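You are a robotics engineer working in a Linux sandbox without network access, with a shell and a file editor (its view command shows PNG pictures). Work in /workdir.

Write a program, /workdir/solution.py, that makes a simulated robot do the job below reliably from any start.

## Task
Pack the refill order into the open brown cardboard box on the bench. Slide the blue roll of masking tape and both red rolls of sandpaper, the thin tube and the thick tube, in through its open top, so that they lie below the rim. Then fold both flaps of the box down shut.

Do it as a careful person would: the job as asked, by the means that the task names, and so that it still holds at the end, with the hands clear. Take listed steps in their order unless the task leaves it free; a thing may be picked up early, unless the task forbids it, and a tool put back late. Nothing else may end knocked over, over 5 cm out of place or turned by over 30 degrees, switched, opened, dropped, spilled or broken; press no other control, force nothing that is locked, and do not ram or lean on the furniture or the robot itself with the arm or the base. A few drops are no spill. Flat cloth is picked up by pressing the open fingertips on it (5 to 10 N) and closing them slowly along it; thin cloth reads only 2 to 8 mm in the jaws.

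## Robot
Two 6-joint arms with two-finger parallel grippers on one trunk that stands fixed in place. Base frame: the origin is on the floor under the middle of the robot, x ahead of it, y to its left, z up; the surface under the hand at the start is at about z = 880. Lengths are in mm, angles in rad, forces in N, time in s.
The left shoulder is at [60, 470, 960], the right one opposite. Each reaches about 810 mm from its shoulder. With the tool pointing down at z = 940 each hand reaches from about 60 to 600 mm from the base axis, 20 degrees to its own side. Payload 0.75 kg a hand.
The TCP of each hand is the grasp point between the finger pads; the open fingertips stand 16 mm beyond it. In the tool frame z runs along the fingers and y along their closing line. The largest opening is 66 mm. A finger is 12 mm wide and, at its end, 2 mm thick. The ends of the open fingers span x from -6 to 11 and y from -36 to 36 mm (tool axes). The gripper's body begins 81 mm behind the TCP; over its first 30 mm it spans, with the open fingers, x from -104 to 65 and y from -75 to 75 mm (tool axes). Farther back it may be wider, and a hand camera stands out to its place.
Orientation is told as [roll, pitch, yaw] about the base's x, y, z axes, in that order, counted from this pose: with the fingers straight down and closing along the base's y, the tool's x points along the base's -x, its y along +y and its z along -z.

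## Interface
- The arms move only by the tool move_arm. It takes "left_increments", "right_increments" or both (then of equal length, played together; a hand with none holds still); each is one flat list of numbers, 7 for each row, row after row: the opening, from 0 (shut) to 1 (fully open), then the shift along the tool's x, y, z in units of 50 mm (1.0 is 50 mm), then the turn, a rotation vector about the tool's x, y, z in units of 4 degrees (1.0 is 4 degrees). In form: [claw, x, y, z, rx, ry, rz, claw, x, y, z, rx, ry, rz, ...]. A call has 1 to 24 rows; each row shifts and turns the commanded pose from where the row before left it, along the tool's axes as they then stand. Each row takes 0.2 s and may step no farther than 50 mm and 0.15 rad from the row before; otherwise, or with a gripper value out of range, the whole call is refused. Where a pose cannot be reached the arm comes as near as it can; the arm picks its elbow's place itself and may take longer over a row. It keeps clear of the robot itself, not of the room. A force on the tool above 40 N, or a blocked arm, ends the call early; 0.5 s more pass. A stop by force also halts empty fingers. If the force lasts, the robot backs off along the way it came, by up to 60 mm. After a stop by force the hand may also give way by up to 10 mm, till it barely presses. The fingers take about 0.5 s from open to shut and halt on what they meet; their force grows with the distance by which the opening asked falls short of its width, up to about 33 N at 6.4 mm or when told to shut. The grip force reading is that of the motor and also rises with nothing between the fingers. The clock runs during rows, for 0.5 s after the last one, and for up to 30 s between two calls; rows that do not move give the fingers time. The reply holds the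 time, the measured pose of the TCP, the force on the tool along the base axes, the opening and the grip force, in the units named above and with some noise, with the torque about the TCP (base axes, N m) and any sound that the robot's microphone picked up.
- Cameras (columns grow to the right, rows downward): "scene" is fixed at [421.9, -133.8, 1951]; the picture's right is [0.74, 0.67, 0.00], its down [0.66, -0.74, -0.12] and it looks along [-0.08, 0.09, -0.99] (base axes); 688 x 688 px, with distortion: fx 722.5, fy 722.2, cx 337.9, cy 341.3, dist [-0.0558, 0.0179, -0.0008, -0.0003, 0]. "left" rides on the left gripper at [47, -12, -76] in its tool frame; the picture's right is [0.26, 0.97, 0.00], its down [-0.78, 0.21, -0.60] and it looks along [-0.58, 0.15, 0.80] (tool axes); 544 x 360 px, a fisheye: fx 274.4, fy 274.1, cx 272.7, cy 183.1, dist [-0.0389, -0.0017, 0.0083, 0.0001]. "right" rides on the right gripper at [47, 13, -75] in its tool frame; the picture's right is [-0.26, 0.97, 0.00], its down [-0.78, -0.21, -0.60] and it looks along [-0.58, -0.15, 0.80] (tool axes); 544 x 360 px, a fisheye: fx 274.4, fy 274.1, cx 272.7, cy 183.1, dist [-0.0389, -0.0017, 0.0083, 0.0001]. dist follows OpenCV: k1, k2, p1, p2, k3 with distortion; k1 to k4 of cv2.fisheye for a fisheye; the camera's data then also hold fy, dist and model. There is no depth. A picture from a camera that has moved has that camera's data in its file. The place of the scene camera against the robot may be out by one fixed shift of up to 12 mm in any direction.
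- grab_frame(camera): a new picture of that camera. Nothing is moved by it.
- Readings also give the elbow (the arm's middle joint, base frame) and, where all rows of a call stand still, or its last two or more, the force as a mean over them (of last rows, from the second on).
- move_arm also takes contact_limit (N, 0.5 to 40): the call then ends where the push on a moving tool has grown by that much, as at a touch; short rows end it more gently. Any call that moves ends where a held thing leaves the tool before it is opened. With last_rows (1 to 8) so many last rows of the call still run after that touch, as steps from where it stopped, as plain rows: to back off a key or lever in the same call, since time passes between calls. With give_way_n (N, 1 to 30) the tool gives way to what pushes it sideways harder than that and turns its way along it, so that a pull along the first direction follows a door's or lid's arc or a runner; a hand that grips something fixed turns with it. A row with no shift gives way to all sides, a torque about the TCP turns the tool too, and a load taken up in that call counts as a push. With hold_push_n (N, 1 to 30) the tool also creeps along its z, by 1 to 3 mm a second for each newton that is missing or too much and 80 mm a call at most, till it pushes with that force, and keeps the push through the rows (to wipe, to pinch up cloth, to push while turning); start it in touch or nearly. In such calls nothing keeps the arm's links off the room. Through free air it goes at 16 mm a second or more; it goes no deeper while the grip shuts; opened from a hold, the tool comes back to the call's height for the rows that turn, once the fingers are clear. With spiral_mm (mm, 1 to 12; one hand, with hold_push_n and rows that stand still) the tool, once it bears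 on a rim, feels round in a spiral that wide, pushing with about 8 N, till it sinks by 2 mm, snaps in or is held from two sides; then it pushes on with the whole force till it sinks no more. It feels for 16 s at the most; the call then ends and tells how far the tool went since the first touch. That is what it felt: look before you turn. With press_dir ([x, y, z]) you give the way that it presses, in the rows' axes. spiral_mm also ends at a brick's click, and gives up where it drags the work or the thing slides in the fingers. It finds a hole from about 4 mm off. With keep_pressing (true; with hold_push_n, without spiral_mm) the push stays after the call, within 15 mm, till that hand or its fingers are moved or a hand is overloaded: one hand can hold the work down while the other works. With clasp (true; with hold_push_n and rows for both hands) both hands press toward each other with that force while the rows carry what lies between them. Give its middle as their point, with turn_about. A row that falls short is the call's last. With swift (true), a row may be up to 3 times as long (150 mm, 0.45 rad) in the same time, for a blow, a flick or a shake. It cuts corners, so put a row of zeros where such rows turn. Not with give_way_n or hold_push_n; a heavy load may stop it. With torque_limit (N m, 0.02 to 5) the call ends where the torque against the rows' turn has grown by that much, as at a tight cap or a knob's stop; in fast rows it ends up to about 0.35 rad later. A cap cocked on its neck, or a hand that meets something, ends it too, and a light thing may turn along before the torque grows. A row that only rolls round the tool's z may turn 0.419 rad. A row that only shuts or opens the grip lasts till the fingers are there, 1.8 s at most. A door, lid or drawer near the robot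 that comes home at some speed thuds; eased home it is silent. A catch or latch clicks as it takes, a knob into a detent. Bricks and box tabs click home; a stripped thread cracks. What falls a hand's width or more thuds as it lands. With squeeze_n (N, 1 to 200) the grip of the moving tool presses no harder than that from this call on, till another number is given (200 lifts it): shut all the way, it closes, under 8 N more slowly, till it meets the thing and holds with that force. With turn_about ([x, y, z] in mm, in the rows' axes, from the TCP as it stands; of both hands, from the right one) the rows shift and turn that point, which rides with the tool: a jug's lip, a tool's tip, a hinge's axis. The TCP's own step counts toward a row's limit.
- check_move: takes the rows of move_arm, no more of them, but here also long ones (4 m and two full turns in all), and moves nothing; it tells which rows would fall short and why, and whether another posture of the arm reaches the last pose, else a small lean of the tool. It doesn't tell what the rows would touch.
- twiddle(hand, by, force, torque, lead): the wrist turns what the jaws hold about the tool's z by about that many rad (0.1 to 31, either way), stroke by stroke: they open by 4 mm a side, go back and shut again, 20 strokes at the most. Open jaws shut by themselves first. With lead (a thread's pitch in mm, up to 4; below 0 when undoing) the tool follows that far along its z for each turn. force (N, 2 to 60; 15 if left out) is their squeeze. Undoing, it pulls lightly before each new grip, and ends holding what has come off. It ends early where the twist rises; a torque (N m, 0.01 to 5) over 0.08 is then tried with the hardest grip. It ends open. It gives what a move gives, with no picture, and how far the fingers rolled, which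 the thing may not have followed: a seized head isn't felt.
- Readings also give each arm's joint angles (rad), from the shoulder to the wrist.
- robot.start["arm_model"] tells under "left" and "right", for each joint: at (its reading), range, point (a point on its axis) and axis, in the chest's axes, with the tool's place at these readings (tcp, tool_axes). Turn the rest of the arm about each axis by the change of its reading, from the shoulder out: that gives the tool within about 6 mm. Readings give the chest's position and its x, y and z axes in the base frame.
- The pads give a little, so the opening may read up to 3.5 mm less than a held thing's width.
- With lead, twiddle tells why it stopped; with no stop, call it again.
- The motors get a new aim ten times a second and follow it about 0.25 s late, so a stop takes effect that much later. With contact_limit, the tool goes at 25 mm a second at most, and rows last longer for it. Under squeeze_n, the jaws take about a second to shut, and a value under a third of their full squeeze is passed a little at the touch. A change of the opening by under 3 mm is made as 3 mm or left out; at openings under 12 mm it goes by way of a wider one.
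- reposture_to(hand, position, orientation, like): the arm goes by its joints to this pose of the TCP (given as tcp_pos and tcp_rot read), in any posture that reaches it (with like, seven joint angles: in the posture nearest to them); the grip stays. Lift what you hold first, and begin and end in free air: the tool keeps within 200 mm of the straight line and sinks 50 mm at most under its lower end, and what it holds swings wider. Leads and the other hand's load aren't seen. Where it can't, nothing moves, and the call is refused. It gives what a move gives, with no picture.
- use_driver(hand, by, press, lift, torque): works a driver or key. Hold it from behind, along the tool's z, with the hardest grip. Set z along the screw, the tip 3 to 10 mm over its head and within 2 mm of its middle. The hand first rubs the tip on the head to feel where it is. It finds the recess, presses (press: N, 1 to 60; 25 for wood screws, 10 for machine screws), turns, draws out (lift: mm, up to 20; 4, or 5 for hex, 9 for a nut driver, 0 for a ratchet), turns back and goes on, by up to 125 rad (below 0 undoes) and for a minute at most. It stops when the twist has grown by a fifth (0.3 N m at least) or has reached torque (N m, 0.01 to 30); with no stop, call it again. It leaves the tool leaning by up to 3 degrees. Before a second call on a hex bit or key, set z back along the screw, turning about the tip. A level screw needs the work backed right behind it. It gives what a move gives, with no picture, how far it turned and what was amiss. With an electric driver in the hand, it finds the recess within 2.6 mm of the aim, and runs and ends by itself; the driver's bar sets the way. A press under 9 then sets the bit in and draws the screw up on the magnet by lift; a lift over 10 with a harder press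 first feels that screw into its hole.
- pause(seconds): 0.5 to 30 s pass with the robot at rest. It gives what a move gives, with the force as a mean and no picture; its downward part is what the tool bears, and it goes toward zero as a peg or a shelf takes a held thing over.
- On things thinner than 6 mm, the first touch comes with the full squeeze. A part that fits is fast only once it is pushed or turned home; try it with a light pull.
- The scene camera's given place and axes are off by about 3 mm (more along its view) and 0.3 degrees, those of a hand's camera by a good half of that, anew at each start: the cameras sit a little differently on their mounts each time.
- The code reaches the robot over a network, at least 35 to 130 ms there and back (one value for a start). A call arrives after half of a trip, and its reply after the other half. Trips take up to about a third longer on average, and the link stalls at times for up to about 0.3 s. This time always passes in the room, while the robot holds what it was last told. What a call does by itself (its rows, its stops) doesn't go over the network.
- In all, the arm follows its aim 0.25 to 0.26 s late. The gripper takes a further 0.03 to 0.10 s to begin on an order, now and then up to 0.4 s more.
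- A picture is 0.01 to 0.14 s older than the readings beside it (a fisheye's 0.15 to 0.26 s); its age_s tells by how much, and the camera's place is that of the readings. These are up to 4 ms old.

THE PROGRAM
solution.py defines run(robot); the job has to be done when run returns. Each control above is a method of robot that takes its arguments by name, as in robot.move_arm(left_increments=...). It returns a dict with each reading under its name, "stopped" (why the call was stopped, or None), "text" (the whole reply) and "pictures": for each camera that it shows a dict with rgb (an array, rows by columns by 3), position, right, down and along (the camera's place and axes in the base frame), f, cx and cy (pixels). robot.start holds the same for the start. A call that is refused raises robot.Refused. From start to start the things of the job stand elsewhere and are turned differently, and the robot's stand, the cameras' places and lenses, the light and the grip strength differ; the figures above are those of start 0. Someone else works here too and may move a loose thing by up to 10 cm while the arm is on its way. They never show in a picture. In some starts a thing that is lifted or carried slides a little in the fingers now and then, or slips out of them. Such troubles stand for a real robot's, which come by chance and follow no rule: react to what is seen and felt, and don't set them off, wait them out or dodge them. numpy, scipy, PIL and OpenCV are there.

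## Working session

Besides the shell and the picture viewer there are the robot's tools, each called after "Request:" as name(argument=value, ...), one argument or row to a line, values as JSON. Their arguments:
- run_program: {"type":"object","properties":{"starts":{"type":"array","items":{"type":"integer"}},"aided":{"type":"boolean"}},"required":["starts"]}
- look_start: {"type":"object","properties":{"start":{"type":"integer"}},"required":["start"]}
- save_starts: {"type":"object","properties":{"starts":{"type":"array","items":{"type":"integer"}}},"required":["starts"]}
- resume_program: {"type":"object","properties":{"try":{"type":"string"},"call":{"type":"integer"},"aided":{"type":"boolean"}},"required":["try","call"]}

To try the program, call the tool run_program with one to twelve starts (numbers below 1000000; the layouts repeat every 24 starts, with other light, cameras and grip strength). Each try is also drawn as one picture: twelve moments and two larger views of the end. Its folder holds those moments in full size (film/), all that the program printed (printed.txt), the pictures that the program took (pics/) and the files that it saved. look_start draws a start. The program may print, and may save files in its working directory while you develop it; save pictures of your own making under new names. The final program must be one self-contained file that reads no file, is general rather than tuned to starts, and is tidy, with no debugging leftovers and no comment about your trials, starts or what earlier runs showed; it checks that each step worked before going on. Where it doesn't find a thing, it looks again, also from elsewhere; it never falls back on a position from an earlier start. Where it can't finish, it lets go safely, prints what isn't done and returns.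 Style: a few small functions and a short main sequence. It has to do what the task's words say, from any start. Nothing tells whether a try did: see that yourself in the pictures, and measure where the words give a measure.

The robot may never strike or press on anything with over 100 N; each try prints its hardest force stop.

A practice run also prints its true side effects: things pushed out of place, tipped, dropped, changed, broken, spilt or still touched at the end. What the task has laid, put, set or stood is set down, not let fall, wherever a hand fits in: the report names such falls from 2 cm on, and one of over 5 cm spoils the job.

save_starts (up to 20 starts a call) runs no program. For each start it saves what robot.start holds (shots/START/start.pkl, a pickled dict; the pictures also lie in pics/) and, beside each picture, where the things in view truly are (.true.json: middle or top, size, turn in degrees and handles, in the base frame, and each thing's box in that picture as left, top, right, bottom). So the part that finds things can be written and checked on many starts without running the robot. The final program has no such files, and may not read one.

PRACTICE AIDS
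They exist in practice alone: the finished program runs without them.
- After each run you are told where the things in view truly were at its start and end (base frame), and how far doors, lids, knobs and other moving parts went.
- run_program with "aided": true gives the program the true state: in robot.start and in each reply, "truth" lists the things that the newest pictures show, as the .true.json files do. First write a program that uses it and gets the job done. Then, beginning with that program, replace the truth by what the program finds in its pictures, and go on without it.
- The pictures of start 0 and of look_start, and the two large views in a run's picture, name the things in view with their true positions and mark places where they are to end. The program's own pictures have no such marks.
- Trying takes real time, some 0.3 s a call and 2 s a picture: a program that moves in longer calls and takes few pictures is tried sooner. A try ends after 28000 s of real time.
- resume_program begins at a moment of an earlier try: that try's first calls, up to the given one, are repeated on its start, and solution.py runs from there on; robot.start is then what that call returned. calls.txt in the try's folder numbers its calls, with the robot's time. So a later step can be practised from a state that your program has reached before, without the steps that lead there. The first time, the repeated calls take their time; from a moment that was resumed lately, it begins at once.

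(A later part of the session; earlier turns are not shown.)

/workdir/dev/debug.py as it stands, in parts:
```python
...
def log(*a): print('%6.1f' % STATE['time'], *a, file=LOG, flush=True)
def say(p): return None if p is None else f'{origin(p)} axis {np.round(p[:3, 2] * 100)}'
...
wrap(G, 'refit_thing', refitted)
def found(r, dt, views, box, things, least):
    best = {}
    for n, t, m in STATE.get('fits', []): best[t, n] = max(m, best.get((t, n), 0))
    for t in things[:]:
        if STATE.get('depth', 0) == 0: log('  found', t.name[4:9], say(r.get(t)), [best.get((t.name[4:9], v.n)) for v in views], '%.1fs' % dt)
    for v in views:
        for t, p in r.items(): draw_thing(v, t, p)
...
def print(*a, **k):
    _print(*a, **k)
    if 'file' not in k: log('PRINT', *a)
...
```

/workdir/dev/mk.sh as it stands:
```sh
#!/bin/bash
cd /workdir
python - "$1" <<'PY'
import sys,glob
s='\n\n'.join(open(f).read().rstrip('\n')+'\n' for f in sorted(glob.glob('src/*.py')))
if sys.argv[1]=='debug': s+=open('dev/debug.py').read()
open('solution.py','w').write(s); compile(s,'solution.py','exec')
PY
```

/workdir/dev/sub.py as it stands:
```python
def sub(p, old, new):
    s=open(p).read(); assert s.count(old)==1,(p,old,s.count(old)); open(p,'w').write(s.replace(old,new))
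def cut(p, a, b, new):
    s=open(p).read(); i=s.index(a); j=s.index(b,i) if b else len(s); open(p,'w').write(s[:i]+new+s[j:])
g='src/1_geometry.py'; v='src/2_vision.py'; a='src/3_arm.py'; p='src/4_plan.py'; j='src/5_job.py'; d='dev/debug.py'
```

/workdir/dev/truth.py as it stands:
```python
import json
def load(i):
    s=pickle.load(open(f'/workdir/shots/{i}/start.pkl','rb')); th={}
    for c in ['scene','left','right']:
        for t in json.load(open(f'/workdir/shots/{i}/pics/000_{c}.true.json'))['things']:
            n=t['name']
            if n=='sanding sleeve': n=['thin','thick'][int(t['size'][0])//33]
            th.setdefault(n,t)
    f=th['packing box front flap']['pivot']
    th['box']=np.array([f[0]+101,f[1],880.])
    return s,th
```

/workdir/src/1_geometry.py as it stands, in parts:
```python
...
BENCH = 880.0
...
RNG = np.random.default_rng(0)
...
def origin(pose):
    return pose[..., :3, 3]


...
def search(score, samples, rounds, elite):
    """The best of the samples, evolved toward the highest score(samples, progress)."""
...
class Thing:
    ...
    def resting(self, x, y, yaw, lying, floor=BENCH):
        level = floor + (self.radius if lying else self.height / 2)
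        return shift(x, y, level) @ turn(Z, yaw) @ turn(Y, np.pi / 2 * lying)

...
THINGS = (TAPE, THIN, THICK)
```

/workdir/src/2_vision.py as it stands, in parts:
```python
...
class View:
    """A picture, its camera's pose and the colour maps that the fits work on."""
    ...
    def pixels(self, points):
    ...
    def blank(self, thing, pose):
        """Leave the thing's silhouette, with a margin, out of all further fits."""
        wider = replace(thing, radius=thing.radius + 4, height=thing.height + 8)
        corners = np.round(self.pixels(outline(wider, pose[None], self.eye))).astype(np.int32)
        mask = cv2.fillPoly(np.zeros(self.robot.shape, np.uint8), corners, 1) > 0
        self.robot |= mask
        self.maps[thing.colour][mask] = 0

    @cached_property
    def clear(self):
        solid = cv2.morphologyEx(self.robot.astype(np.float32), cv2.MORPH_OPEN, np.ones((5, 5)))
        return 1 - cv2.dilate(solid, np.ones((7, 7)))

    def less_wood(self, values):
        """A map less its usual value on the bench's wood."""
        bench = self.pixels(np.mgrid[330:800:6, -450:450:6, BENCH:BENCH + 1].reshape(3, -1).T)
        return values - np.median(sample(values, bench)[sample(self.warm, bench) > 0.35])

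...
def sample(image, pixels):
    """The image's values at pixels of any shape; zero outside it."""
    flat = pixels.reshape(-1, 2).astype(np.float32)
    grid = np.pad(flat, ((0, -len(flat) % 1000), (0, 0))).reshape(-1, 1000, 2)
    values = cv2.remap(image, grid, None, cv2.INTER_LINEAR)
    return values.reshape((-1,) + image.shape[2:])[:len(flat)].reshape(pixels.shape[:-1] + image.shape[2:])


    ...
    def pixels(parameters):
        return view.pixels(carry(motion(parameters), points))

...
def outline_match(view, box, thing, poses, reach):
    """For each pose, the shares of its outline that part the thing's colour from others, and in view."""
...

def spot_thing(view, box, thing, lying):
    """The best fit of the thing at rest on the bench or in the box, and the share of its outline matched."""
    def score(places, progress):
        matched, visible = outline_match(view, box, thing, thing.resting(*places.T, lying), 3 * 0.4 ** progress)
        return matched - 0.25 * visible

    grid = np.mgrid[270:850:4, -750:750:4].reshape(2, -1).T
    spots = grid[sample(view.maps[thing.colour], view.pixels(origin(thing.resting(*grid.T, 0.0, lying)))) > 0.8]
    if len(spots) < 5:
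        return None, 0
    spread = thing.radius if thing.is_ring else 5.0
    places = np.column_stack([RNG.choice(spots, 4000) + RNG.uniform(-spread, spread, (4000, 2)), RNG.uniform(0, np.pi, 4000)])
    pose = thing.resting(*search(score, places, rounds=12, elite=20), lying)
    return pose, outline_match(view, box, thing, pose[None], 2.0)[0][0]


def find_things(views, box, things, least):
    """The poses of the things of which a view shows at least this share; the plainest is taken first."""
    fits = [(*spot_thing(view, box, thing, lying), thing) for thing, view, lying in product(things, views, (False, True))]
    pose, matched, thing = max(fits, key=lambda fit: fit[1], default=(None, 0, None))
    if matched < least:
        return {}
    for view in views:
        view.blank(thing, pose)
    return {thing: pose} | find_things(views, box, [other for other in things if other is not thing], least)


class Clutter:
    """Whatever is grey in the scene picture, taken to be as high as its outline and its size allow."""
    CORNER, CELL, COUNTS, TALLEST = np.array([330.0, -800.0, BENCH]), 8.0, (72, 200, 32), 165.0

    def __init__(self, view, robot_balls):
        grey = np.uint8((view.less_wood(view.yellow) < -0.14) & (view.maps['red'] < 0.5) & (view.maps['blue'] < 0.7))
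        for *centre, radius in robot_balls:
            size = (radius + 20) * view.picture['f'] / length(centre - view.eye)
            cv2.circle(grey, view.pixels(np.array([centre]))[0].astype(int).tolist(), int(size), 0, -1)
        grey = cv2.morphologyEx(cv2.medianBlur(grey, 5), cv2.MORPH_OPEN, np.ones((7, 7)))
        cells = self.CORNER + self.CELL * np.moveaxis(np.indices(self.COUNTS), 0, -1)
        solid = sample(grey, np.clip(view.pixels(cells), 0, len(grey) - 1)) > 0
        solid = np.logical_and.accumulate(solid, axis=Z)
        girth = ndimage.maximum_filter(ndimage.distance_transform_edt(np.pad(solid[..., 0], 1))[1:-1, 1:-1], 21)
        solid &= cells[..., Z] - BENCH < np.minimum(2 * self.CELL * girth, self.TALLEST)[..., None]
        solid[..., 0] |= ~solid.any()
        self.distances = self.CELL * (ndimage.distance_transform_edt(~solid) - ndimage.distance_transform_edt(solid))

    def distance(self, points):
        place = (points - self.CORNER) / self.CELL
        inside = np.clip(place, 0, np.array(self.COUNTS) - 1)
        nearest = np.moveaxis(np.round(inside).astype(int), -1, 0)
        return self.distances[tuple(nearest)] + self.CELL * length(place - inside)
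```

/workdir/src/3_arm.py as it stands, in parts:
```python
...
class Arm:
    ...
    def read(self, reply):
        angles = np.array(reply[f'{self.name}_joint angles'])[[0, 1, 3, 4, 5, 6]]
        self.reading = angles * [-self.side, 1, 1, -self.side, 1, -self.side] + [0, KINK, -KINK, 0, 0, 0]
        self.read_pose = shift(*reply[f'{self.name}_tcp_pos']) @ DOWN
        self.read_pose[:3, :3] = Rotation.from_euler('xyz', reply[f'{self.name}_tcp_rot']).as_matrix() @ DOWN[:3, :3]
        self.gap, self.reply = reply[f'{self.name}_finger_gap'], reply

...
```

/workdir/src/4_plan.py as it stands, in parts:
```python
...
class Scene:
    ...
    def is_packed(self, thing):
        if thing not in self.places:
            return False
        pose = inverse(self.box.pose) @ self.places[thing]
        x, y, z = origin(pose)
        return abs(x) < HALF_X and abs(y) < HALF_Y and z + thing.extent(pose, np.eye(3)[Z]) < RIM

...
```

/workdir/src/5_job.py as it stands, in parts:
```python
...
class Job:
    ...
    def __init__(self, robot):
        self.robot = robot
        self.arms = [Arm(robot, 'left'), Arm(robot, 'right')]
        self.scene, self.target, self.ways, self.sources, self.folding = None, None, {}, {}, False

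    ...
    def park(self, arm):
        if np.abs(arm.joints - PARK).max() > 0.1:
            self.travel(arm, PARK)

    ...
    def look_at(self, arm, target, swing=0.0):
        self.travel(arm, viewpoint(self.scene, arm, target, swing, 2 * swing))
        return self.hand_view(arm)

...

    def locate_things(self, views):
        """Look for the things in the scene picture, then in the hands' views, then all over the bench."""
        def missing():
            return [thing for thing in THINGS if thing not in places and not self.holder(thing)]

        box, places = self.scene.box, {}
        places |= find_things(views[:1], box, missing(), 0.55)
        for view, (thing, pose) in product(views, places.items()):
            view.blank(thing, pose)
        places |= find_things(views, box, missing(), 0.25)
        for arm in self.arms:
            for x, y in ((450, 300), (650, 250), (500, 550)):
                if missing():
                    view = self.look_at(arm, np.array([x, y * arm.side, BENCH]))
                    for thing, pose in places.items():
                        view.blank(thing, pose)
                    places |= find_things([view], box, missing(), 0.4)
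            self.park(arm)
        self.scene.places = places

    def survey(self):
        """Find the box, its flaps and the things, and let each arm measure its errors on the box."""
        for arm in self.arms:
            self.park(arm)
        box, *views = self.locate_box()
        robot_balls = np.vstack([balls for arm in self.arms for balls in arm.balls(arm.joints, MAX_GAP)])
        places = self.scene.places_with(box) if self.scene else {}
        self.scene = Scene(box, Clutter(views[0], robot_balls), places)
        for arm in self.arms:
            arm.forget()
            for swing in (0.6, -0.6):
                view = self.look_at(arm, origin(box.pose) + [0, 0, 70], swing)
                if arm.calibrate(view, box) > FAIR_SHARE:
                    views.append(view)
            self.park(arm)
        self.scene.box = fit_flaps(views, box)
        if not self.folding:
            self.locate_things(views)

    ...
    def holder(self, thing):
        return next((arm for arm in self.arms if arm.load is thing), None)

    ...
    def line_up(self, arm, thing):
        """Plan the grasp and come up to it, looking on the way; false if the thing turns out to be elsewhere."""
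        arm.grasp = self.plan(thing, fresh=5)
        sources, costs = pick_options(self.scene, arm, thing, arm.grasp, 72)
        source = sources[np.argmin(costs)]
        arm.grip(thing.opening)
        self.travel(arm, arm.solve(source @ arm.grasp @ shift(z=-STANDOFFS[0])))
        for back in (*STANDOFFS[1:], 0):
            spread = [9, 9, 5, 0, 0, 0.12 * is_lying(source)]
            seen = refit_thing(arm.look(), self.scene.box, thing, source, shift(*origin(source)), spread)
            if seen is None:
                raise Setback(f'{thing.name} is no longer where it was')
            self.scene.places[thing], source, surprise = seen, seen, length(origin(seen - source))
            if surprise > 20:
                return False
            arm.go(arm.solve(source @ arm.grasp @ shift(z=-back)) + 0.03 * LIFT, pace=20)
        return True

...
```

```bash
cd /workdir && cat > dev/t31.py <<'EOF'
import pickle,sys,numpy as np
np.set_printoptions(suppress=True,precision=2,linewidth=200)
R=sum([pickle.load(open(f,'rb')) for f in sys.argv[1:]],[])
false=[];true=[]
for r in R:
    d={k:np.hypot(*(r['pos'][:2]-np.array(t[0][:2]))) for k,t in r['truth'].items() if t}
    r['d']=d
    same=[k for k in d if (k=='masking tape')==(r['thing']=='masking tape')]
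    if r['rnd']==1 and r['m']>0.22: false.append(r)
    if r['rnd']==0 and d.get(r['thing'],99)<32 and r['lying']==(r['truth'][r['thing']][2]>45 if r['thing']!='thin' else True): true.append(r)
print(len(false),len(true))
for r in sorted(false,key=lambda r:-(r['m']-.5*r['vis']))[:45]: print(r['run'],r['k'],'v',r['view'],r['thing'],r['lying'],r['pos'].round(),'box',r['box'][0].round(),'%.2f of %.2f'%(r['m'],r['vis']),{k[:5]:round(v) for k,v in r['d'].items()})
for th in ('masking tape','thin','thick'):
    for sc in (True,False):
        T=[r for r in true if r['thing']==th and (r['view']==0)==sc and r['m']>.2]
        print(th,'scene' if sc else 'hand',len(T),'ratio pct',np.percentile([r['m']/r['vis'] for r in T],[0,5,20,50]) if T else '', 'm',np.percentile([r['m'] for r in T],[0,5,20,50]) if T else '')
print([ (k,r['truth'][k]) for r in R[:1] for k in r['truth']])
EOF
python dev/t31.py /tmp/a.pkl /tmp/b.pkl
```

```text
604 624
015_start36 2 v 3 thin True [484. -78. 893.] box 492.0 0.83 of 0.97 {'maski': 122, 'thin': 50, 'thick': 158}
015_start36 0 v 3 thin True [ 396. -301.  893.] box 490.0 0.81 of 1.00 {'maski': 498, 'thin': 45, 'thick': 268}
014_start19 0 v 3 thin True [270. 596. 893.] box 477.0 0.65 of 0.73 {'maski': 319, 'thin': 860, 'thick': 935}
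015_start43 2 v 3 thin True [256. 633. 893.] box 467.0 0.63 of 0.76 {'maski': 609, 'thin': 713, 'thick': 975}
015_start43 2 v 3 thick True [253. 595. 900.] box 467.0 0.51 of 0.54 {'maski': 575, 'thin': 678, 'thick': 942}
015_start31 0 v 3 thin True [259. 626. 893.] box 467.0 0.50 of 0.53 {'maski': 303, 'thin': 842, 'thick': 775}
012_start8 2 v 3 thin True [259. 622. 893.] box 471.0 0.50 of 0.56 {'maski': 554, 'thin': 652, 'thick': 900}
014_start18 0 v 3 thin True [261. 621. 893.] box 471.0 0.68 of 0.93 {'maski': 320, 'thin': 838, 'thick': 770}
014_start19 0 v 3 thick True [266. 558. 900.] box 477.0 0.44 of 0.50 {'maski': 287, 'thin': 824, 'thick': 904}
015_start36 2 v 3 masking tape False [457.  40. 892.] box 492.0 0.37 of 0.39 {'maski': 48, 'thin': 133, 'thick': 255}
013_start15 0 v 3 thin True [316. 542. 893.] box 526.0 0.38 of 0.41 {'maski': 280, 'thin': 807, 'thick': 845}
014_start23 2 v 3 thin True [261. 623. 893.] box 481.0 0.41 of 0.50 {'maski': 550, 'thin': 656, 'thick': 759}
014_start21 0 v 3 thin True [261. 605. 893.] box 471.0 0.34 of 0.36 {'maski': 311, 'thin': 822, 'thick': 838}
013_start13 0 v 3 thin False [264. 410. 938.] box 465.0 0.48 of 0.65 {'maski': 273, 'thin': 729, 'thick': 758}
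013_start16 0 v 3 thin True [259. 629. 893.] box 471.0 0.42 of 0.55 {'maski': 365, 'thin': 845, 'thick': 956}
015_start36 2 v 2 thick True [256. -52. 900.] box 492.0 0.43 of 0.56 {'maski': 266, 'thin': 277, 'thick': 379}
015_start24 0 v 3 thin False [262. 437. 938.] box 459.0 0.33 of 0.37 {'maski': 247, 'thin': 707, 'thick': 720}
014_start19 2 v 3 thin True [269. 580. 893.] box 478.0 0.29 of 0.30 {'maski': 561, 'thin': 906, 'thick': 922}
012_start11 0 v 3 thin True [308. 571. 893.] box 520.0 0.30 of 0.33 {'maski': 345, 'thin': 837, 'thick': 940}
015_start36 2 v 3 masking tape True [446.   6. 936.] box 492.0 0.33 of 0.40 {'maski': 70, 'thin': 115, 'thick': 239}
015_start43 0 v 3 thick True [260. 578. 900.] box 467.0 0.52 of 0.78 {'maski': 307, 'thin': 844, 'thick': 923}
012_start8 2 v 3 thick True [252. 583. 900.] box 471.0 0.32 of 0.38 {'maski': 522, 'thin': 618, 'thick': 864}
012_start9 2 v 0 masking tape True [717. 155. 936.] box 513.0 0.37 of 0.48 {'maski': 257, 'thin': 192, 'thick': 424}
013_start15 0 v 3 thick True [312. 501. 900.] box 526.0 0.27 of 0.29 {'maski': 251, 'thin': 769, 'thick': 809}
012_start9 0 v 0 masking tape True [717. 156. 936.] box 514.0 0.36 of 0.50 {'maski': 309, 'thin': 462, 'thick': 425}
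013_start15 0 v 0 masking tape True [749. 166. 936.] box 526.0 0.34 of 0.45 {'maski': 310, 'thin': 488, 'thick': 420}
012_start10 0 v 3 thick True [260. 574. 900.] box 471.0 0.51 of 0.79 {'maski': 431, 'thin': 890, 'thick': 933}
015_start43 0 v 3 thin False [277. 432. 938.] box 467.0 0.35 of 0.48 {'maski': 179, 'thin': 698, 'thick': 788}
013_start15 2 v 0 masking tape True [749. 168. 936.] box 526.0 0.34 of 0.46 {'maski': 208, 'thin': 280, 'thick': 422}
013_start13 2 v 3 thin False [267. 426. 938.] box 465.0 0.24 of 0.27 {'maski': 462, 'thin': 561, 'thick': 771}
013_start13 0 v 3 thick False [258. 405. 938.] box 465.0 0.35 of 0.50 {'maski': 274, 'thin': 726, 'thick': 757}
014_start21 0 v 3 thick True [259. 575. 900.] box 471.0 0.25 of 0.30 {'maski': 287, 'thin': 793, 'thick': 812}
012_start11 0 v 3 thick True [305. 537. 900.] box 520.0 0.22 of 0.25 {'maski': 318, 'thin': 806, 'thick': 911}
012_start2 0 v 1 masking tape True [589. 215. 936.] box 463.0 0.24 of 0.30 {'maski': 161, 'thin': 438, 'thick': 489}
014_start21 2 v 0 thin True [262. 628. 893.] box 471.0 0.45 of 0.73 {'maski': 554, 'thin': 660, 'thick': 859}
015_start24 0 v 3 thick False [260. 421. 938.] box 459.0 0.27 of 0.36 {'maski': 236, 'thin': 691, 'thick': 705}
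014_start18 2 v 3 thick True [248. 608. 900.] box 471.0 0.29 of 0.40 {'maski': 538, 'thin': 642, 'thick': 762}
015_start36 2 v 0 thin True [283. 557. 893.] box 492.0 0.44 of 0.70 {'maski': 560, 'thin': 674, 'thick': 789}
015_start24 2 v 3 thin False [274. 435. 938.] box 459.0 0.28 of 0.39 {'maski': 424, 'thin': 702, 'thick': 713}
012_start10 0 v 3 thin False [274. 426. 938.] box 471.0 0.37 of 0.57 {'maski': 300, 'thin': 742, 'thick': 796}
015_start38 2 v 1 thin True [260. 405. 893.] box 465.0 0.24 of 0.30 {'maski': 279, 'thin': 349, 'thick': 613}
015_start43 2 v 3 thin False [278. 448. 938.] box 467.0 0.30 of 0.42 {'maski': 434, 'thin': 534, 'thick': 802}
015_start31 0 v 3 thick True [260. 584. 900.] box 467.0 0.30 of 0.44 {'maski': 269, 'thin': 801, 'thick': 736}
015_start24 2 v 3 thick False [266. 426. 938.] box 459.0 0.23 of 0.30 {'maski': 421, 'thin': 695, 'thick': 708}
015_start26 0 v 3 thin False [269. 415. 938.] box 460.0 0.34 of 0.53 {'maski': 219, 'thin': 636, 'thick': 714}
masking tape scene 54 ratio pct [0.83 0.89 0.92 0.97] m [0.63 0.68 0.81 0.91]
masking tape hand 182 ratio pct [0.6  0.69 0.82 0.89] m [0.22 0.3  0.46 0.67]
thin scene 54 ratio pct [0.75 0.8  0.85 0.91] m [0.75 0.8  0.85 0.91]
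thin hand 172 ratio pct [0.53 0.73 0.82 0.89] m [0.48 0.59 0.71 0.82]
thick scene 54 ratio pct [0.52 0.66 0.77 0.8 ] m [0.44 0.66 0.76 0.8 ]
thick hand 99 ratio pct [0.44 0.57 0.72 0.82] m [0.22 0.28 0.4  0.54]
[('masking tape', ([469.0, 197.0, 892.0], -51.0, 0)), ('thin', ([440.0, -297.0, 893.0], 0.0, 90)), ('thick', ([686.0, -256.0, 937.0], 51.0, 0))]
```

```bash
cd /workdir && grep -h "found" runs/01[2-5]*/log.txt | grep -v "None \[" | python -c "
import sys,re
v=[]
for l in sys.stdin:
    m=re.findall(r'\[([^\[\]]*)\] [\d.]+s',l)
    x=[float(a) for a in m[0].split(',') if 'None' not in a]
    if x: v.append((max(x),l.strip()))
for a in sorted(v)[:14]: print(a[1])
print(len(v))
"
python - <<'EOF'
import pickle,numpy as np
exec(open('dev/truth.py').read())
P={}
for i in range(24):
    s,t=load(i)
    for n in ('thin','thick','masking tape'):
        P.setdefault(n,[]).append(t[n]['centre'][:2]+[t[n]['centre'][0]-t['box'][0]])
for n in P: print(n,np.min(P[n],0),np.max(P[n],0))
EOF
```

```text
326.6   found thick [274.  -85.9 900. ] axis [  1. 100.   0.] [0.5, 0.12, 0.5, 0.45] 2.3s
434.2   found thick [ 275.9 -417.4  900. ] axis [ -1. 100.   0.] [0.5, 0.1, 0.49, 0.44] 2.2s
521.8   found thick [ 276.5 -415.8  900. ] axis [  0. 100.   0.] [0.5, 0.14, 0.49, 0.45] 2.7s
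610.3   found thick [ 276.2 -416.   900. ] axis [ -1. 100.   0.] [0.5, 0.16, 0.47, 0.45] 2.7s
684.7   found thick [274.4 -80.8 900. ] axis [ -0. 100.   0.] [0.5, 0.08, 0.49, 0.45] 2.7s
760.1   found thick [ 276.7 -416.1  900. ] axis [ -1. 100.   0.] [0.5, 0.15, 0.47, 0.45] 2.7s
847.8   found thick [273.9 -75.2 900. ] axis [  0. 100.   0.] [0.5, 0.07, 0.49, 0.45] 2.2s
419.6   found thick [436.7  23.6 900. ] axis [-17.  99.   0.] [0.52, 0.39, 0.37, 0.45, 0.41] 3.9s
427.3   found thick [433.  78. 900.] axis [-63.  78.   0.] [0.52, 0.48, 0.41, 0.45, 0.29] 3.0s
404.8   found thick [419.4  -7.3 900. ] axis [-28.  96.   0.] [0.57] 3.7s
423.6   found thick [559.6 -32.  900. ] axis [  5. 100.   0.] [0.6, 0.51, 0.48, 0.48, 0.43] 3.8s
515.7   found thick [440.4 -18.5 900. ] axis [ -9. 100.   0.] [0.6] 4.1s
550.2   found thick [439.9  24.  900. ] axis [-14.  99.   0.] [0.6] 3.4s
419.6   found roll  [501.2 117.5 892.5] axis [  0.   0. 100.] [0.62] 4.7s
384
thin [ 440. -297.  -30.] [ 490. -147.  -30.]
thick [ 482. -281.   12.] [730. -58. 219.]
masking tape [374. 197. -96.] [553. 405.  83.]
```

```bash
cd /workdir && python - <<'EOF'
exec(open('dev/sub.py').read())
cut(v,'def spot_thing(','def find_things(','''def spot_thing(view, box, thing, lying):
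    """The best fit of the thing at rest on the bench or in the box, and the share of its outline matched."""
    def score(places, progress):
        matched, visible = outline_match(view, box, thing, thing.resting(*places.T, lying), 3 * 0.4 ** progress)
        return matched - 0.25 * visible - (places[:, X] < front)

    front = view.bench_front(thing.colour) + 20
    grid = np.mgrid[front:850:4, -750:750:4].reshape(2, -1).T
    spots = grid[sample(view.maps[thing.colour], view.pixels(origin(thing.resting(*grid.T, 0.0, lying)))) > 0.8]
    if len(spots) < 5:
        return None, 0
    spread = thing.radius if thing.is_ring else 5.0
    places = np.column_stack([RNG.choice(spots, 4000) + RNG.uniform(-spread, spread, (4000, 2)), RNG.uniform(0, np.pi, 4000)])
    pose = thing.resting(*search(score, places, rounds=12, elite=20), lying)
    return pose, outline_match(view, box, thing, pose[None], 2.0)[0][0]


''')
sub(v,'''    @cached_property
    def cardboard(self):''','''    def bench_front(self, colour):
        """The x at which a floor of this colour gives way to the bench's wood."""
        grid = np.moveaxis(np.mgrid[250:400:4, -750:750:6, BENCH:BENCH + 1][..., 0], 0, -1)
        coloured, warm = (sample(image, self.pixels(grid)) for image in (self.maps[colour], self.warm))
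        return grid[np.argmax(np.cumsum(np.where(coloured > 0.5, 1, -1 * (warm > 0.35)).sum(1))), 0, X]

    @cached_property
    def cardboard(self):''')
cut(j,'    def locate_things(','    def survey(','''    def locate_things(self, views):
        """Look for the things in the scene picture, then in the hands' views, then all over the bench.

        A packed thing that shows nowhere else is hidden in the box; for others, a faint match is the last resort.
        """
        def missing():
            return [thing for thing in THINGS if thing not in places and not self.holder(thing)]

        def find(views, least):
            for view, (thing, pose) in product(views, places.items()):
                view.blank(thing, pose)
            places.update(find_things(views, self.scene.box, missing(), least))

        places = {}
        find(views[:1], 0.55)
        find(views, 0.45)
        for arm in self.arms:
            for x, y in ((450, 300), (650, 250), (500, 550)):
                if missing():
                    views.append(self.look_at(arm, np.array([x, y * arm.side, BENCH])))
                    find(views[-1:], 0.45)
            self.park(arm)
        places |= {thing: self.scene.places[thing] for thing in missing() if self.scene.is_packed(thing)}
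        find(views, 0.3)
        self.scene.places = places

''')
EOF
cat > dev/t32.py <<'EOF'
exec(open('dev/t24.py').read().split("if __name__")[0])
for run in sys.argv[1:]:
    D=[d for d in pickle.load(open(run+'/dump.pkl','rb')) if d[0]=='flaps']
    _,vs,bp,fl,truth=D[0]; e=[]
    for pic,vp in vs:
        v=View(pic); v.pose=vp; e.append((v.bench_front('red'),v.bench_front('blue')))
    print(run[5:],'edge~',round(bp[0,3]-190),np.array(e).T.astype(int).tolist())
EOF
OMP_NUM_THREADS=1 python dev/t32.py runs/01[2-5]_*
```

```text
012_start10 edge~ 281 [[270, 250, 270, 270, 270], [250, 250, 250, 250, 250]]
012_start11 edge~ 330 [[318, 250, 318, 250, 318], [250, 250, 250, 250, 250]]
012_start2 edge~ 273 [[262, 266, 262, 262, 258], [250, 250, 250, 250, 250]]
012_start7 edge~ 267 [[258, 250, 250, 254, 250], [250, 250, 250, 250, 250]]
012_start8 edge~ 281 [[250, 274, 250, 262, 266], [250, 250, 250, 250, 250]]
012_start9 edge~ 324 [[250, 318, 258, 250, 314], [250, 294, 250, 250, 250]]
013_start10 edge~ 281 [[270, 250, 270, 270, 270], [250, 250, 250, 250, 250]]
013_start12 edge~ 277 [[266, 250, 266, 266, 262], [250, 250, 250, 250, 250]]
013_start13 edge~ 275 [[262, 250, 262, 262, 266], [250, 250, 250, 250, 250]]
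013_start14 edge~ 274 [[258, 258, 254, 250, 262], [250, 250, 250, 250, 250]]
013_start15 edge~ 336 [[270, 250, 250, 314, 326], [250, 250, 250, 250, 250]]
013_start16 edge~ 281 [[270, 250, 266, 262, 270], [250, 250, 250, 250, 250]]
013_start17 edge~ 276 [[250, 250, 250, 258, 258], [250, 250, 250, 250, 250]]
014_start1 edge~ 276 [[262, 266, 266, 254, 262], [250, 250, 250, 250, 250]]
014_start18 edge~ 281 [[270, 250, 270, 262, 270], [250, 250, 250, 250, 250]]
014_start19 edge~ 287 [[274, 250, 274, 278, 262], [250, 250, 250, 250, 250]]
014_start20 edge~ 331 [[318, 250, 318, 250, 250], [250, 250, 250, 250, 250]]
014_start21 edge~ 281 [[270, 270, 250, 266, 250], [250, 250, 250, 250, 250]]
014_start22 edge~ 296 [[282, 250, 250, 250, 250], [250, 250, 250, 250, 250]]
014_start23 edge~ 290 [[278, 250, 282, 250, 250], [250, 250, 250, 250, 250]]
015_start24 edge~ 269 [[258, 250, 254, 258, 254], [250, 250, 250, 250, 250]]
015_start25 edge~ 276 [[266, 262, 262, 262, 266], [250, 250, 250, 250, 250]]
015_start26 edge~ 270 [[258, 262, 250, 254, 250], [250, 250, 250, 250, 250]]
015_start31 edge~ 277 [[266, 250, 262, 266, 258], [250, 250, 250, 250, 250]]
015_start36 edge~ 300 [[290, 250, 250, 250], [250, 250, 250, 250]]
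015_start38 edge~ 275 [[262, 266, 250, 254, 262], [250, 250, 250, 250, 250]]
015_start43 edge~ 277 [[266, 250, 250, 266, 250], [250, 250, 250, 250, 250]]
015_start46 edge~ 286 [[274, 274, 274, 250, 274], [250, 250, 250, 250, 250]]
```

```bash
cd /workdir && python - <<'EOF'
exec(open('dev/sub.py').read())
cut(v,'    def bench_front(','    @cached_property\n    def cardboard','''    def bench_front(self):
        """The x from which on a thing may stand on the bench, where the floor shows in the things' colours."""
        grid = np.moveaxis(np.mgrid[250:400:4, -750:750:6, BENCH:BENCH + 1][..., 0], 0, -1)
        coloured, warm = (sample(image, self.pixels(grid)) for image in (np.maximum(*self.maps.values()), self.warm))
        return grid[np.argmax(np.cumsum(np.where(coloured > 0.5, 1, -1 * (warm > 0.35)).sum(1))), 0, X] + 30

''')
sub(v,"def spot_thing(view, box, thing, lying):","def spot_thing(view, box, thing, lying, front):")
sub(v,"    front = view.bench_front(thing.colour) + 20\n","")
cut(v,'def find_things(','class Clutter','''def find_things(views, box, things, front, least):
    """The poses of the things of which a view shows at least this share; the plainest is taken first."""
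    fits = [(*spot_thing(view, box, thing, lying, front), thing)
            for thing, view, lying in product(things, views, (False, True))]
    pose, matched, thing = max(fits, key=lambda fit: fit[1], default=(None, 0, None))
    if matched < least:
        return {}
    for view in views:
        view.blank(thing, pose)
    return {thing: pose} | find_things(views, box, [other for other in things if other is not thing], front, least)


''')
sub(j,"places.update(find_things(views, self.scene.box, missing(), least))","places.update(find_things(views, self.scene.box, missing(), self.front, least))")
sub(j,"        places = {}\n        find(views[:1], 0.55)","        places, self.front = {}, max(view.bench_front() for view in views)\n        find(views[:1], 0.55)")
sub(j,"        self.scene, self.target, self.ways, self.sources, self.folding = None, None, {}, {}, False","        self.scene = self.front = self.target = None\n        self.ways, self.sources, self.folding = {}, {}, False")
sub(j,"            if seen is None:\n","            if seen is None or seen[X, 3] < self.front:\n")
sub(d,"def found(r, dt, views, box, things, least):","def found(r, dt, views, box, things, front, least):")
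sub(d,"log('  found', t.name[4:9], say(r.get(t)),","log('  found', t.name[4:9], front, least, say(r.get(t)),")
EOF
dev/mk.sh debug
```

```text
(no output)
```

Request:
run_program(
  starts=[36,27,28,29,30,32,33,34],
  aided=true,
)

```text
start 36: the program ran to its end; ended at 603 s after 233 calls; force stops 0; side effects: none; picture: runs/016_start36/film.png
truly, at the start (base frame, mm): sanding sleeve middle [440.0, -297.0, 893.0], turned 0.0 degrees; packing box inside top [470.0, -30.0, 884.0], turned -90.0 degrees; sanding sleeve middle [621.0, -156.0, 937.0], turned -171.0 degrees; masking tape middle [385.0, 197.0, 892.0], turned -105.0 degrees; packing box front flap middle [348.0, -30.0, 1028.0], turned to 115.0 degrees (shut 0.0, open 200.0); packing box back flap middle [569.0, -30.0, 1032.0], turned to 88.0 degrees (shut 0.0, open 200.0); grimy cabinet lock middle [359.0, 490.0, 890.0], turned -88.0 degrees; grimy cabinet lock middle [429.0, 490.0, 890.0], turned -90.0 degrees; ultrasonic bath start button middle [477.0, 460.0, 916.0], slid to -0.0 (shut 0.0, open 4.0); packing box middle [470.0, -30.0, 930.0], turned -90.0 degrees; tarnished brass finger plate middle [355.0, 690.0, 886.0], turned -94.0 degrees; polisher mop middle [595.0, 681.0, 1050.0], turned to -0.0 degrees (shut 0.0, open 360.0)
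truly, at the end (base frame, mm): sanding sleeve middle [504.0, -81.0, 897.0], turned -147.0 degrees; masking tape middle [496.0, 28.0, 896.0], turned -90.0 degrees; packing box front flap middle [419.0, -30.0, 982.0], turned to -0.0 degrees (shut 0.0, open 200.0); packing box back flap middle [521.0, -30.0, 982.0], turned to -0.0 degrees (shut 0.0, open 200.0); grimy cabinet lock middle [359.0, 490.0, 890.0], turned -88.0 degrees; grimy cabinet lock middle [429.0, 490.0, 890.0], turned -90.0 degrees; ultrasonic bath start button middle [477.0, 460.0, 916.0], slid to -0.0 (shut 0.0, open 4.0); shop scale tare button middle [481.0, -680.0, 944.0], slid to -0.0 (shut 0.0, open 2.0); shop scale middle [625.0, -620.0, 1090.0], turned -90.0 degrees
truly, parts that move: packing box front flap turns from 0 (shut) to 200 (open) degrees: 115 at the start, -0 to 115 on the way, -0 at the end; packing box back flap turns from 0 (shut) to 200 (open) degrees: 88 at the start, -0 to 88 on the way, -0 at the end; ultrasonic bath start button slides from 0 (shut) to 4 (open) mm: -0 at the start, -0 to -0 on the way, -0 at the end; polisher mop turns from 0 (shut) to 360 (open) degrees: -0 at the start, -0 to -0 on the way, -0 at the end; shop scale tare button slides from 0 (shut) to 2 (open) mm: -0 at the start, -0 to -0 on the way, -0 at the end; foam drawer slides from 0 (shut) to 357 (open) mm: 0 at the start, 0 to 0 on the way, 0 at the end
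Done: all three things are in the box and both flaps are shut.

start 27: the program ran to its end; ended at 716 s after 274 calls; force stops 0; side effects: none; picture: runs/016_start27/film.png
truly, at the start (base frame, mm): sanding sleeve middle [440.0, -197.0, 893.0], turned 0.0 degrees; packing box inside top [470.0, 70.0, 884.0], turned -90.0 degrees; sanding sleeve middle [644.0, -167.0, 937.0], turned 170.0 degrees; masking tape middle [386.0, 314.0, 892.0], turned -128.0 degrees; packing box front flap middle [348.0, 70.0, 1028.0], turned to 115.0 degrees (shut 0.0, open 200.0); packing box back flap middle [569.0, 70.0, 1032.0], turned to 88.0 degrees (shut 0.0, open 200.0); shop scale tare button middle [481.0, -580.0, 944.0], slid to -0.0 (shut 0.0, open 2.0); packing box middle [470.0, 70.0, 930.0], turned -90.0 degrees; shop scale middle [625.0, -520.0, 1090.0], turned -90.0 degrees
truly, at the end (base frame, mm): sanding sleeve middle [500.0, 14.0, 897.0], turned -32.0 degrees; sanding sleeve middle [448.0, 72.0, 904.0], turned 26.0 degrees; masking tape middle [505.0, 130.0, 896.0], turned -31.0 degrees; packing box front flap middle [415.0, 68.0, 982.0], turned to -0.0 degrees (shut 0.0, open 200.0); packing box back flap middle [517.0, 68.0, 982.0], turned to -0.0 degrees (shut 0.0, open 200.0); grimy cabinet lock middle [359.0, 590.0, 890.0], turned -88.0 degrees; shop scale tare button middle [481.0, -580.0, 944.0], slid to -0.0 (shut 0.0, open 2.0); ultrasonic bath start button middle [477.0, 560.0, 916.0], slid to -0.0 (shut 0.0, open 4.0); grimy cabinet lock middle [429.0, 590.0, 890.0], turned -90.0 degrees; shop scale middle [625.0, -520.0, 1090.0], turned -90.0 degrees
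truly, parts that move: packing box front flap turns from 0 (shut) to 200 (open) degrees: 115 at the start, -0 to 115.1 on the way, -0 at the end; packing box back flap turns from 0 (shut) to 200 (open) degrees: 88 at the start, -0 to 88 on the way, -0 at the end; shop scale tare button slides from 0 (shut) to 2 (open) mm: -0 at the start, -0 to -0 on the way, -0 at the end; ultrasonic bath start button slides from 0 (shut) to 4 (open) mm: -0 at the start, -0 to -0 on the way, -0 at the end; foam drawer slides from 0 (shut) to 357 (open) mm: 0 at the start, 0 to 0 on the way, 0 at the end; polisher mop turns from 0 (shut) to 360 (open) degrees: -0 at the start, -0 to -0 on the way, -0 at the end
Setback: the thin sandpaper tube slipped out of the fingers.
Done: all three things are in the box and both flaps are shut.

start 28: the program ran to its end; ended at 626 s after 230 calls; force stops 0; side effects: none; picture: runs/016_start28/film.png
truly, at the start (base frame, mm): sanding sleeve middle [440.0, -197.0, 893.0], turned 0.0 degrees; packing box inside top [470.0, 70.0, 884.0], turned -90.0 degrees; sanding sleeve middle [592.0, -257.0, 937.0], turned 139.0 degrees; masking tape middle [553.0, 300.0, 892.0], turned 129.0 degrees; packing box front flap middle [348.0, 70.0, 1028.0], turned to 115.0 degrees (shut 0.0, open 200.0); packing box back flap middle [569.0, 70.0, 1032.0], turned to 88.0 degrees (shut 0.0, open 200.0); packing box middle [470.0, 70.0, 930.0], turned -90.0 degrees
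truly, at the end (base frame, mm): sanding sleeve middle [446.0, 17.0, 897.0], turned -26.0 degrees; sanding sleeve middle [509.0, 41.0, 904.0], turned -4.0 degrees; masking tape middle [440.0, 128.0, 896.0], turned -111.0 degrees; packing box front flap middle [420.0, 70.0, 982.0], turned to -0.0 degrees (shut 0.0, open 200.0); packing box back flap middle [522.0, 70.0, 982.0], turned to -0.0 degrees (shut 0.0, open 200.0); grimy cabinet lock middle [359.0, 590.0, 890.0], turned -88.0 degrees; shop scale tare button middle [481.0, -580.0, 944.0], slid to -0.0 (shut 0.0, open 2.0); ultrasonic bath start button middle [477.0, 560.0, 916.0], slid to -0.0 (shut 0.0, open 4.0); grimy cabinet lock middle [429.0, 590.0, 890.0], turned -90.0 degrees; shop scale middle [625.0, -520.0, 1090.0], turned -90.0 degrees; tarnished brass finger plate middle [355.0, 790.0, 886.0], turned -94.0 degrees
truly, parts that move: packing box front flap turns from 0 (shut) to 200 (open) degrees: 115 at the start, -0 to 115 on the way, -0 at the end; packing box back flap turns from 0 (shut) to 200 (open) degrees: 88 at the start, -0 to 88 on the way, -0 at the end; ultrasonic bath start button slides from 0 (shut) to 4 (open) mm: -0 at the start, -0 to -0 on the way, -0 at the end; foam drawer slides from 0 (shut) to 357 (open) mm: 0 at the start, 0 to 0 on the way, 0 at the end; shop scale tare button slides from 0 (shut) to 2 (open) mm: -0 at the start, -0 to -0 on the way, -0 at the end; polisher mop turns from 0 (shut) to 360 (open) degrees: -0 at the start, -0 to -0 on the way, -0 at the end
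Done: all three things are in the box and both flaps are shut.

start 29: the program ran to its end; ended at 664 s after 247 calls; force stops 0; side effects: none; picture: runs/016_start29/film.png
truly, at the start (base frame, mm): sanding sleeve middle [490.0, -247.0, 893.0], turned 0.0 degrees; packing box inside top [520.0, 20.0, 884.0], turned -90.0 degrees; sanding sleeve middle [718.0, -234.0, 937.0], turned -111.0 degrees; masking tape middle [448.0, 239.0, 892.0], turned 108.0 degrees; packing box front flap middle [398.0, 20.0, 1028.0], turned to 115.0 degrees (shut 0.0, open 200.0); packing box back flap middle [619.0, 20.0, 1032.0], turned to 88.0 degrees (shut 0.0, open 200.0); packing box middle [520.0, 20.0, 930.0], turned -90.0 degrees
truly, at the end (base frame, mm): sanding sleeve middle [581.0, -21.0, 904.0], turned 165.0 degrees; masking tape middle [490.0, 74.0, 896.0], turned 39.0 degrees; packing box front flap middle [469.0, 20.0, 982.0], turned to -0.0 degrees (shut 0.0, open 200.0); packing box back flap middle [571.0, 20.0, 982.0], turned to -0.0 degrees (shut 0.0, open 200.0); shop scale tare button middle [531.0, -630.0, 944.0], slid to -0.0 (shut 0.0, open 2.0)
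truly, parts that move: packing box front flap turns from 0 (shut) to 200 (open) degrees: 115 at the start, -0 to 115 on the way, -0 at the end; packing box back flap turns from 0 (shut) to 200 (open) degrees: 88 at the start, -0 to 88 on the way, -0 at the end; foam drawer slides from 0 (shut) to 357 (open) mm: 0 at the start, 0 to 0 on the way, 0 at the end; shop scale tare button slides from 0 (shut) to 2 (open) mm: -0 at the start, -0 to -0 on the way, -0 at the end; ultrasonic bath start button slides from 0 (shut) to 4 (open) mm: -0 at the start, -0 to -0 on the way, -0 at the end; polisher mop turns from 0 (shut) to 360 (open) degrees: -0 at the start, -0 to -0 on the way, -0 at the end
Done: all three things are in the box and both flaps are shut.

start 30: the program ran to its end; ended at 706 s after 266 calls; force stops 0; side effects: none; picture: runs/016_start30/film.png
truly, at the start (base frame, mm): sanding sleeve middle [440.0, -247.0, 893.0], turned 0.0 degrees; packing box inside top [470.0, 20.0, 884.0], turned -90.0 degrees; sanding sleeve middle [626.0, -278.0, 937.0], turned -143.0 degrees; masking tape middle [422.0, 331.0, 892.0], turned -164.0 degrees; packing box front flap middle [348.0, 20.0, 1028.0], turned to 115.0 degrees (shut 0.0, open 200.0); packing box back flap middle [569.0, 20.0, 1032.0], turned to 88.0 degrees (shut 0.0, open 200.0); shop scale tare button middle [481.0, -630.0, 944.0], slid to -0.0 (shut 0.0, open 2.0); packing box middle [470.0, 20.0, 930.0], turned -90.0 degrees; shop scale middle [625.0, -570.0, 1090.0], turned -90.0 degrees
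truly, at the end (base frame, mm): sanding sleeve middle [500.0, -30.0, 897.0], turned -37.0 degrees; packing box inside top [474.0, 22.0, 884.0], turned -90.0 degrees; masking tape middle [502.0, 83.0, 896.0], turned -162.0 degrees; packing box front flap middle [423.0, 22.0, 982.0], turned to -0.0 degrees (shut 0.0, open 200.0); packing box back flap middle [525.0, 22.0, 982.0], turned to -0.0 degrees (shut 0.0, open 200.0); grimy cabinet lock middle [359.0, 540.0, 890.0], turned -88.0 degrees; grimy cabinet lock middle [429.0, 540.0, 890.0], turned -90.0 degrees; ultrasonic bath start button middle [477.0, 510.0, 916.0], slid to -0.0 (shut 0.0, open 4.0); tarnished brass finger plate middle [355.0, 740.0, 886.0], turned -94.0 degrees; shop scale middle [625.0, -570.0, 1090.0], turned -90.0 degrees
truly, parts that move: packing box front flap turns from 0 (shut) to 200 (open) degrees: 115 at the start, -0 to 115.1 on the way, -0 at the end; packing box back flap turns from 0 (shut) to 200 (open) degrees: 88 at the start, -0 to 88 on the way, -0 at the end; shop scale tare button slides from 0 (shut) to 2 (open) mm: -0 at the start, -0 to -0 on the way, -0 at the end; ultrasonic bath start button slides from 0 (shut) to 4 (open) mm: -0 at the start, -0 to -0 on the way, -0 at the end; polisher mop turns from 0 (shut) to 360 (open) degrees: -0 at the start, -0 to -0 on the way, -0 at the end; foam drawer slides from 0 (shut) to 357 (open) mm: 0 at the start, 0 to 0 on the way, 0 at the end
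Setback: the roll of masking tape is no longer where it was.
Done: all three things are in the box and both flaps are shut.

start 32: the program ran to its end; ended at 615 s after 240 calls; force stops 0; side effects: none; picture: runs/016_start32/film.png
truly, at the start (base frame, mm): sanding sleeve middle [440.0, -197.0, 893.0], turned 0.0 degrees; packing box inside top [470.0, 70.0, 884.0], turned -90.0 degrees; sanding sleeve middle [513.0, -241.0, 937.0], turned 40.0 degrees; masking tape middle [412.0, 329.0, 892.0], turned 0.0 degrees; packing box front flap middle [348.0, 70.0, 1028.0], turned to 115.0 degrees (shut 0.0, open 200.0); packing box back flap middle [569.0, 70.0, 1032.0], turned to 88.0 degrees (shut 0.0, open 200.0); shop scale tare button middle [481.0, -580.0, 944.0], slid to -0.0 (shut 0.0, open 2.0); packing box middle [470.0, 70.0, 930.0], turned -90.0 degrees; shop scale middle [625.0, -520.0, 1090.0], turned -90.0 degrees
truly, at the end (base frame, mm): sanding sleeve middle [503.0, 20.0, 897.0], turned 147.0 degrees; packing box inside top [468.0, 71.0, 884.0], turned -90.0 degrees; sanding sleeve middle [434.0, 72.0, 904.0], turned 26.0 degrees; masking tape middle [499.0, 128.0, 896.0], turned 73.0 degrees; packing box front flap middle [417.0, 71.0, 982.0], turned to -0.0 degrees (shut 0.0, open 200.0); packing box back flap middle [519.0, 71.0, 982.0], turned to -0.0 degrees (shut 0.0, open 200.0); grimy cabinet lock middle [359.0, 590.0, 890.0], turned -88.0 degrees; shop scale tare button middle [481.0, -580.0, 944.0], slid to -0.0 (shut 0.0, open 2.0); grimy cabinet lock middle [429.0, 590.0, 890.0], turned -90.0 degrees; shop scale middle [625.0, -520.0, 1090.0], turned -90.0 degrees
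truly, parts that move: packing box front flap turns from 0 (shut) to 200 (open) degrees: 115 at the start, -0 to 115 on the way, -0 at the end; packing box back flap turns from 0 (shut) to 200 (open) degrees: 88 at the start, -0 to 88 on the way, -0 at the end; shop scale tare button slides from 0 (shut) to 2 (open) mm: -0 at the start, -0 to -0 on the way, -0 at the end; ultrasonic bath start button slides from 0 (shut) to 4 (open) mm: -0 at the start, -0 to -0 on the way, -0 at the end; polisher mop turns from 0 (shut) to 360 (open) degrees: -0 at the start, -0 to -0 on the way, -0 at the end; foam drawer slides from 0 (shut) to 357 (open) mm: 0 at the start, 0 to 0 on the way, 0 at the end; finishing room light switch turns from 0 (shut) to 50 (open) degrees: 50 at the start, 50 to 50 on the way, 50 at the end
Done: all three things are in the box and both flaps are shut.

start 33: the program ran to its end; ended at 846 s after 315 calls; force stops 0; side effects: none; picture: runs/016_start33/film.png
truly, at the start (base frame, mm): sanding sleeve middle [490.0, -247.0, 893.0], turned 0.0 degrees; packing box inside top [520.0, 20.0, 884.0], turned -90.0 degrees; sanding sleeve middle [544.0, -232.0, 937.0], turned 113.0 degrees; masking tape middle [449.0, 309.0, 892.0], turned 157.0 degrees; packing box front flap middle [398.0, 20.0, 1028.0], turned to 115.0 degrees (shut 0.0, open 200.0); packing box back flap middle [619.0, 20.0, 1032.0], turned to 88.0 degrees (shut 0.0, open 200.0); packing box middle [520.0, 20.0, 930.0], turned -90.0 degrees
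truly, at the end (base frame, mm): sanding sleeve middle [555.0, 32.0, 897.0], turned -24.0 degrees; packing box inside top [520.0, 20.0, 884.0], turned -90.0 degrees; sanding sleeve middle [580.0, -29.0, 904.0], turned -11.0 degrees; masking tape middle [488.0, 71.0, 896.0], turned 58.0 degrees; packing box front flap middle [398.0, 20.0, 1028.0], turned to 115.0 degrees (shut 0.0, open 200.0); packing box back flap middle [619.0, 20.0, 1032.0], turned to 88.0 degrees (shut 0.0, open 200.0); grimy cabinet lock middle [409.0, 540.0, 890.0], turned -88.0 degrees; grimy cabinet lock middle [479.0, 540.0, 890.0], turned -90.0 degrees; ultrasonic bath start button middle [527.0, 510.0, 916.0], slid to -0.0 (shut 0.0, open 4.0); shop scale tare button middle [531.0, -630.0, 944.0], slid to -0.0 (shut 0.0, open 2.0); finishing room light switch middle [50.0, -795.0, 1301.0], turned to 50.0 degrees (shut 0.0, open 50.0)
truly, parts that move: packing box front flap turns from 0 (shut) to 200 (open) degrees: 115 at the start, 115 to 115 on the way, 115 at the end; packing box back flap turns from 0 (shut) to 200 (open) degrees: 88 at the start, 88 to 88 on the way, 88 at the end; ultrasonic bath start button slides from 0 (shut) to 4 (open) mm: -0 at the start, -0 to -0 on the way, -0 at the end; foam drawer slides from 0 (shut) to 357 (open) mm: 0 at the start, 0 to 0 on the way, 0 at the end; shop scale tare button slides from 0 (shut) to 2 (open) mm: -0 at the start, -0 to -0 on the way, -0 at the end; finishing room light switch turns from 0 (shut) to 50 (open) degrees: 50 at the start, 50 to 50 on the way, 50 at the end; polisher mop turns from 0 (shut) to 360 (open) degrees: -0 at the start, -0 to -0 on the way, -0 at the end
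Setback: the thin sandpaper tube is no longer where it was.
Setback: the thin sandpaper tube is no longer where it was.
Setback: the thin sandpaper tube is no longer where it was.
Setback: the thin sandpaper tube is no longer where it was.
Setback: the thin sandpaper tube is no longer where it was.
Not done: the thin sandpaper tube is not in the box; the front flap is not shut; the back flap is not shut.

start 34: the program ran to its end; ended at 602 s after 234 calls; force stops 0; side effects: none; picture: runs/016_start34/film.png
truly, at the start (base frame, mm): sanding sleeve middle [440.0, -297.0, 893.0], turned 0.0 degrees; packing box inside top [470.0, -30.0, 884.0], turned -90.0 degrees; sanding sleeve middle [686.0, -256.0, 937.0], turned 51.0 degrees; masking tape middle [469.0, 197.0, 892.0], turned -51.0 degrees; packing box front flap middle [348.0, -30.0, 1028.0], turned to 115.0 degrees (shut 0.0, open 200.0); packing box back flap middle [569.0, -30.0, 1032.0], turned to 88.0 degrees (shut 0.0, open 200.0); grimy cabinet lock middle [359.0, 490.0, 890.0], turned -88.0 degrees; grimy cabinet lock middle [429.0, 490.0, 890.0], turned -90.0 degrees; ultrasonic bath start button middle [477.0, 460.0, 916.0], slid to -0.0 (shut 0.0, open 4.0); packing box middle [470.0, -30.0, 930.0], turned -90.0 degrees; tarnished brass finger plate middle [355.0, 690.0, 886.0], turned -94.0 degrees; polisher mop middle [595.0, 681.0, 1050.0], turned to -0.0 degrees (shut 0.0, open 360.0)
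truly, at the end (base frame, mm): sanding sleeve middle [505.0, -79.0, 897.0], turned -142.0 degrees; masking tape middle [498.0, 28.0, 896.0], turned -57.0 degrees; packing box front flap middle [419.0, -30.0, 982.0], turned to -0.0 degrees (shut 0.0, open 200.0); packing box back flap middle [521.0, -30.0, 982.0], turned to -0.0 degrees (shut 0.0, open 200.0); grimy cabinet lock middle [359.0, 490.0, 890.0], turned -88.0 degrees; grimy cabinet lock middle [429.0, 490.0, 890.0], turned -90.0 degrees; ultrasonic bath start button middle [477.0, 460.0, 916.0], slid to -0.0 (shut 0.0, open 4.0); shop scale middle [625.0, -620.0, 1090.0], turned -90.0 degrees
truly, parts that move: packing box front flap turns from 0 (shut) to 200 (open) degrees: 115 at the start, -0 to 115 on the way, -0 at the end; packing box back flap turns from 0 (shut) to 200 (open) degrees: 88 at the start, -0 to 88 on the way, -0 at the end; ultrasonic bath start button slides from 0 (shut) to 4 (open) mm: -0 at the start, -0 to -0 on the way, -0 at the end; polisher mop turns from 0 (shut) to 360 (open) degrees: -0 at the start, -0 to -0 on the way, -0 at the end; shop scale tare button slides from 0 (shut) to 2 (open) mm: -0 at the start, -0 to -0 on the way, -0 at the end; foam drawer slides from 0 (shut) to 357 (open) mm: 0 at the start, 0 to 0 on the way, 0 at the end; paper drawer slides from 0 (shut) to 357 (open) mm: 0 at the start, 0 to 0 on the way, 0 at the end
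Done: all three things are in the box and both flaps are shut.
```

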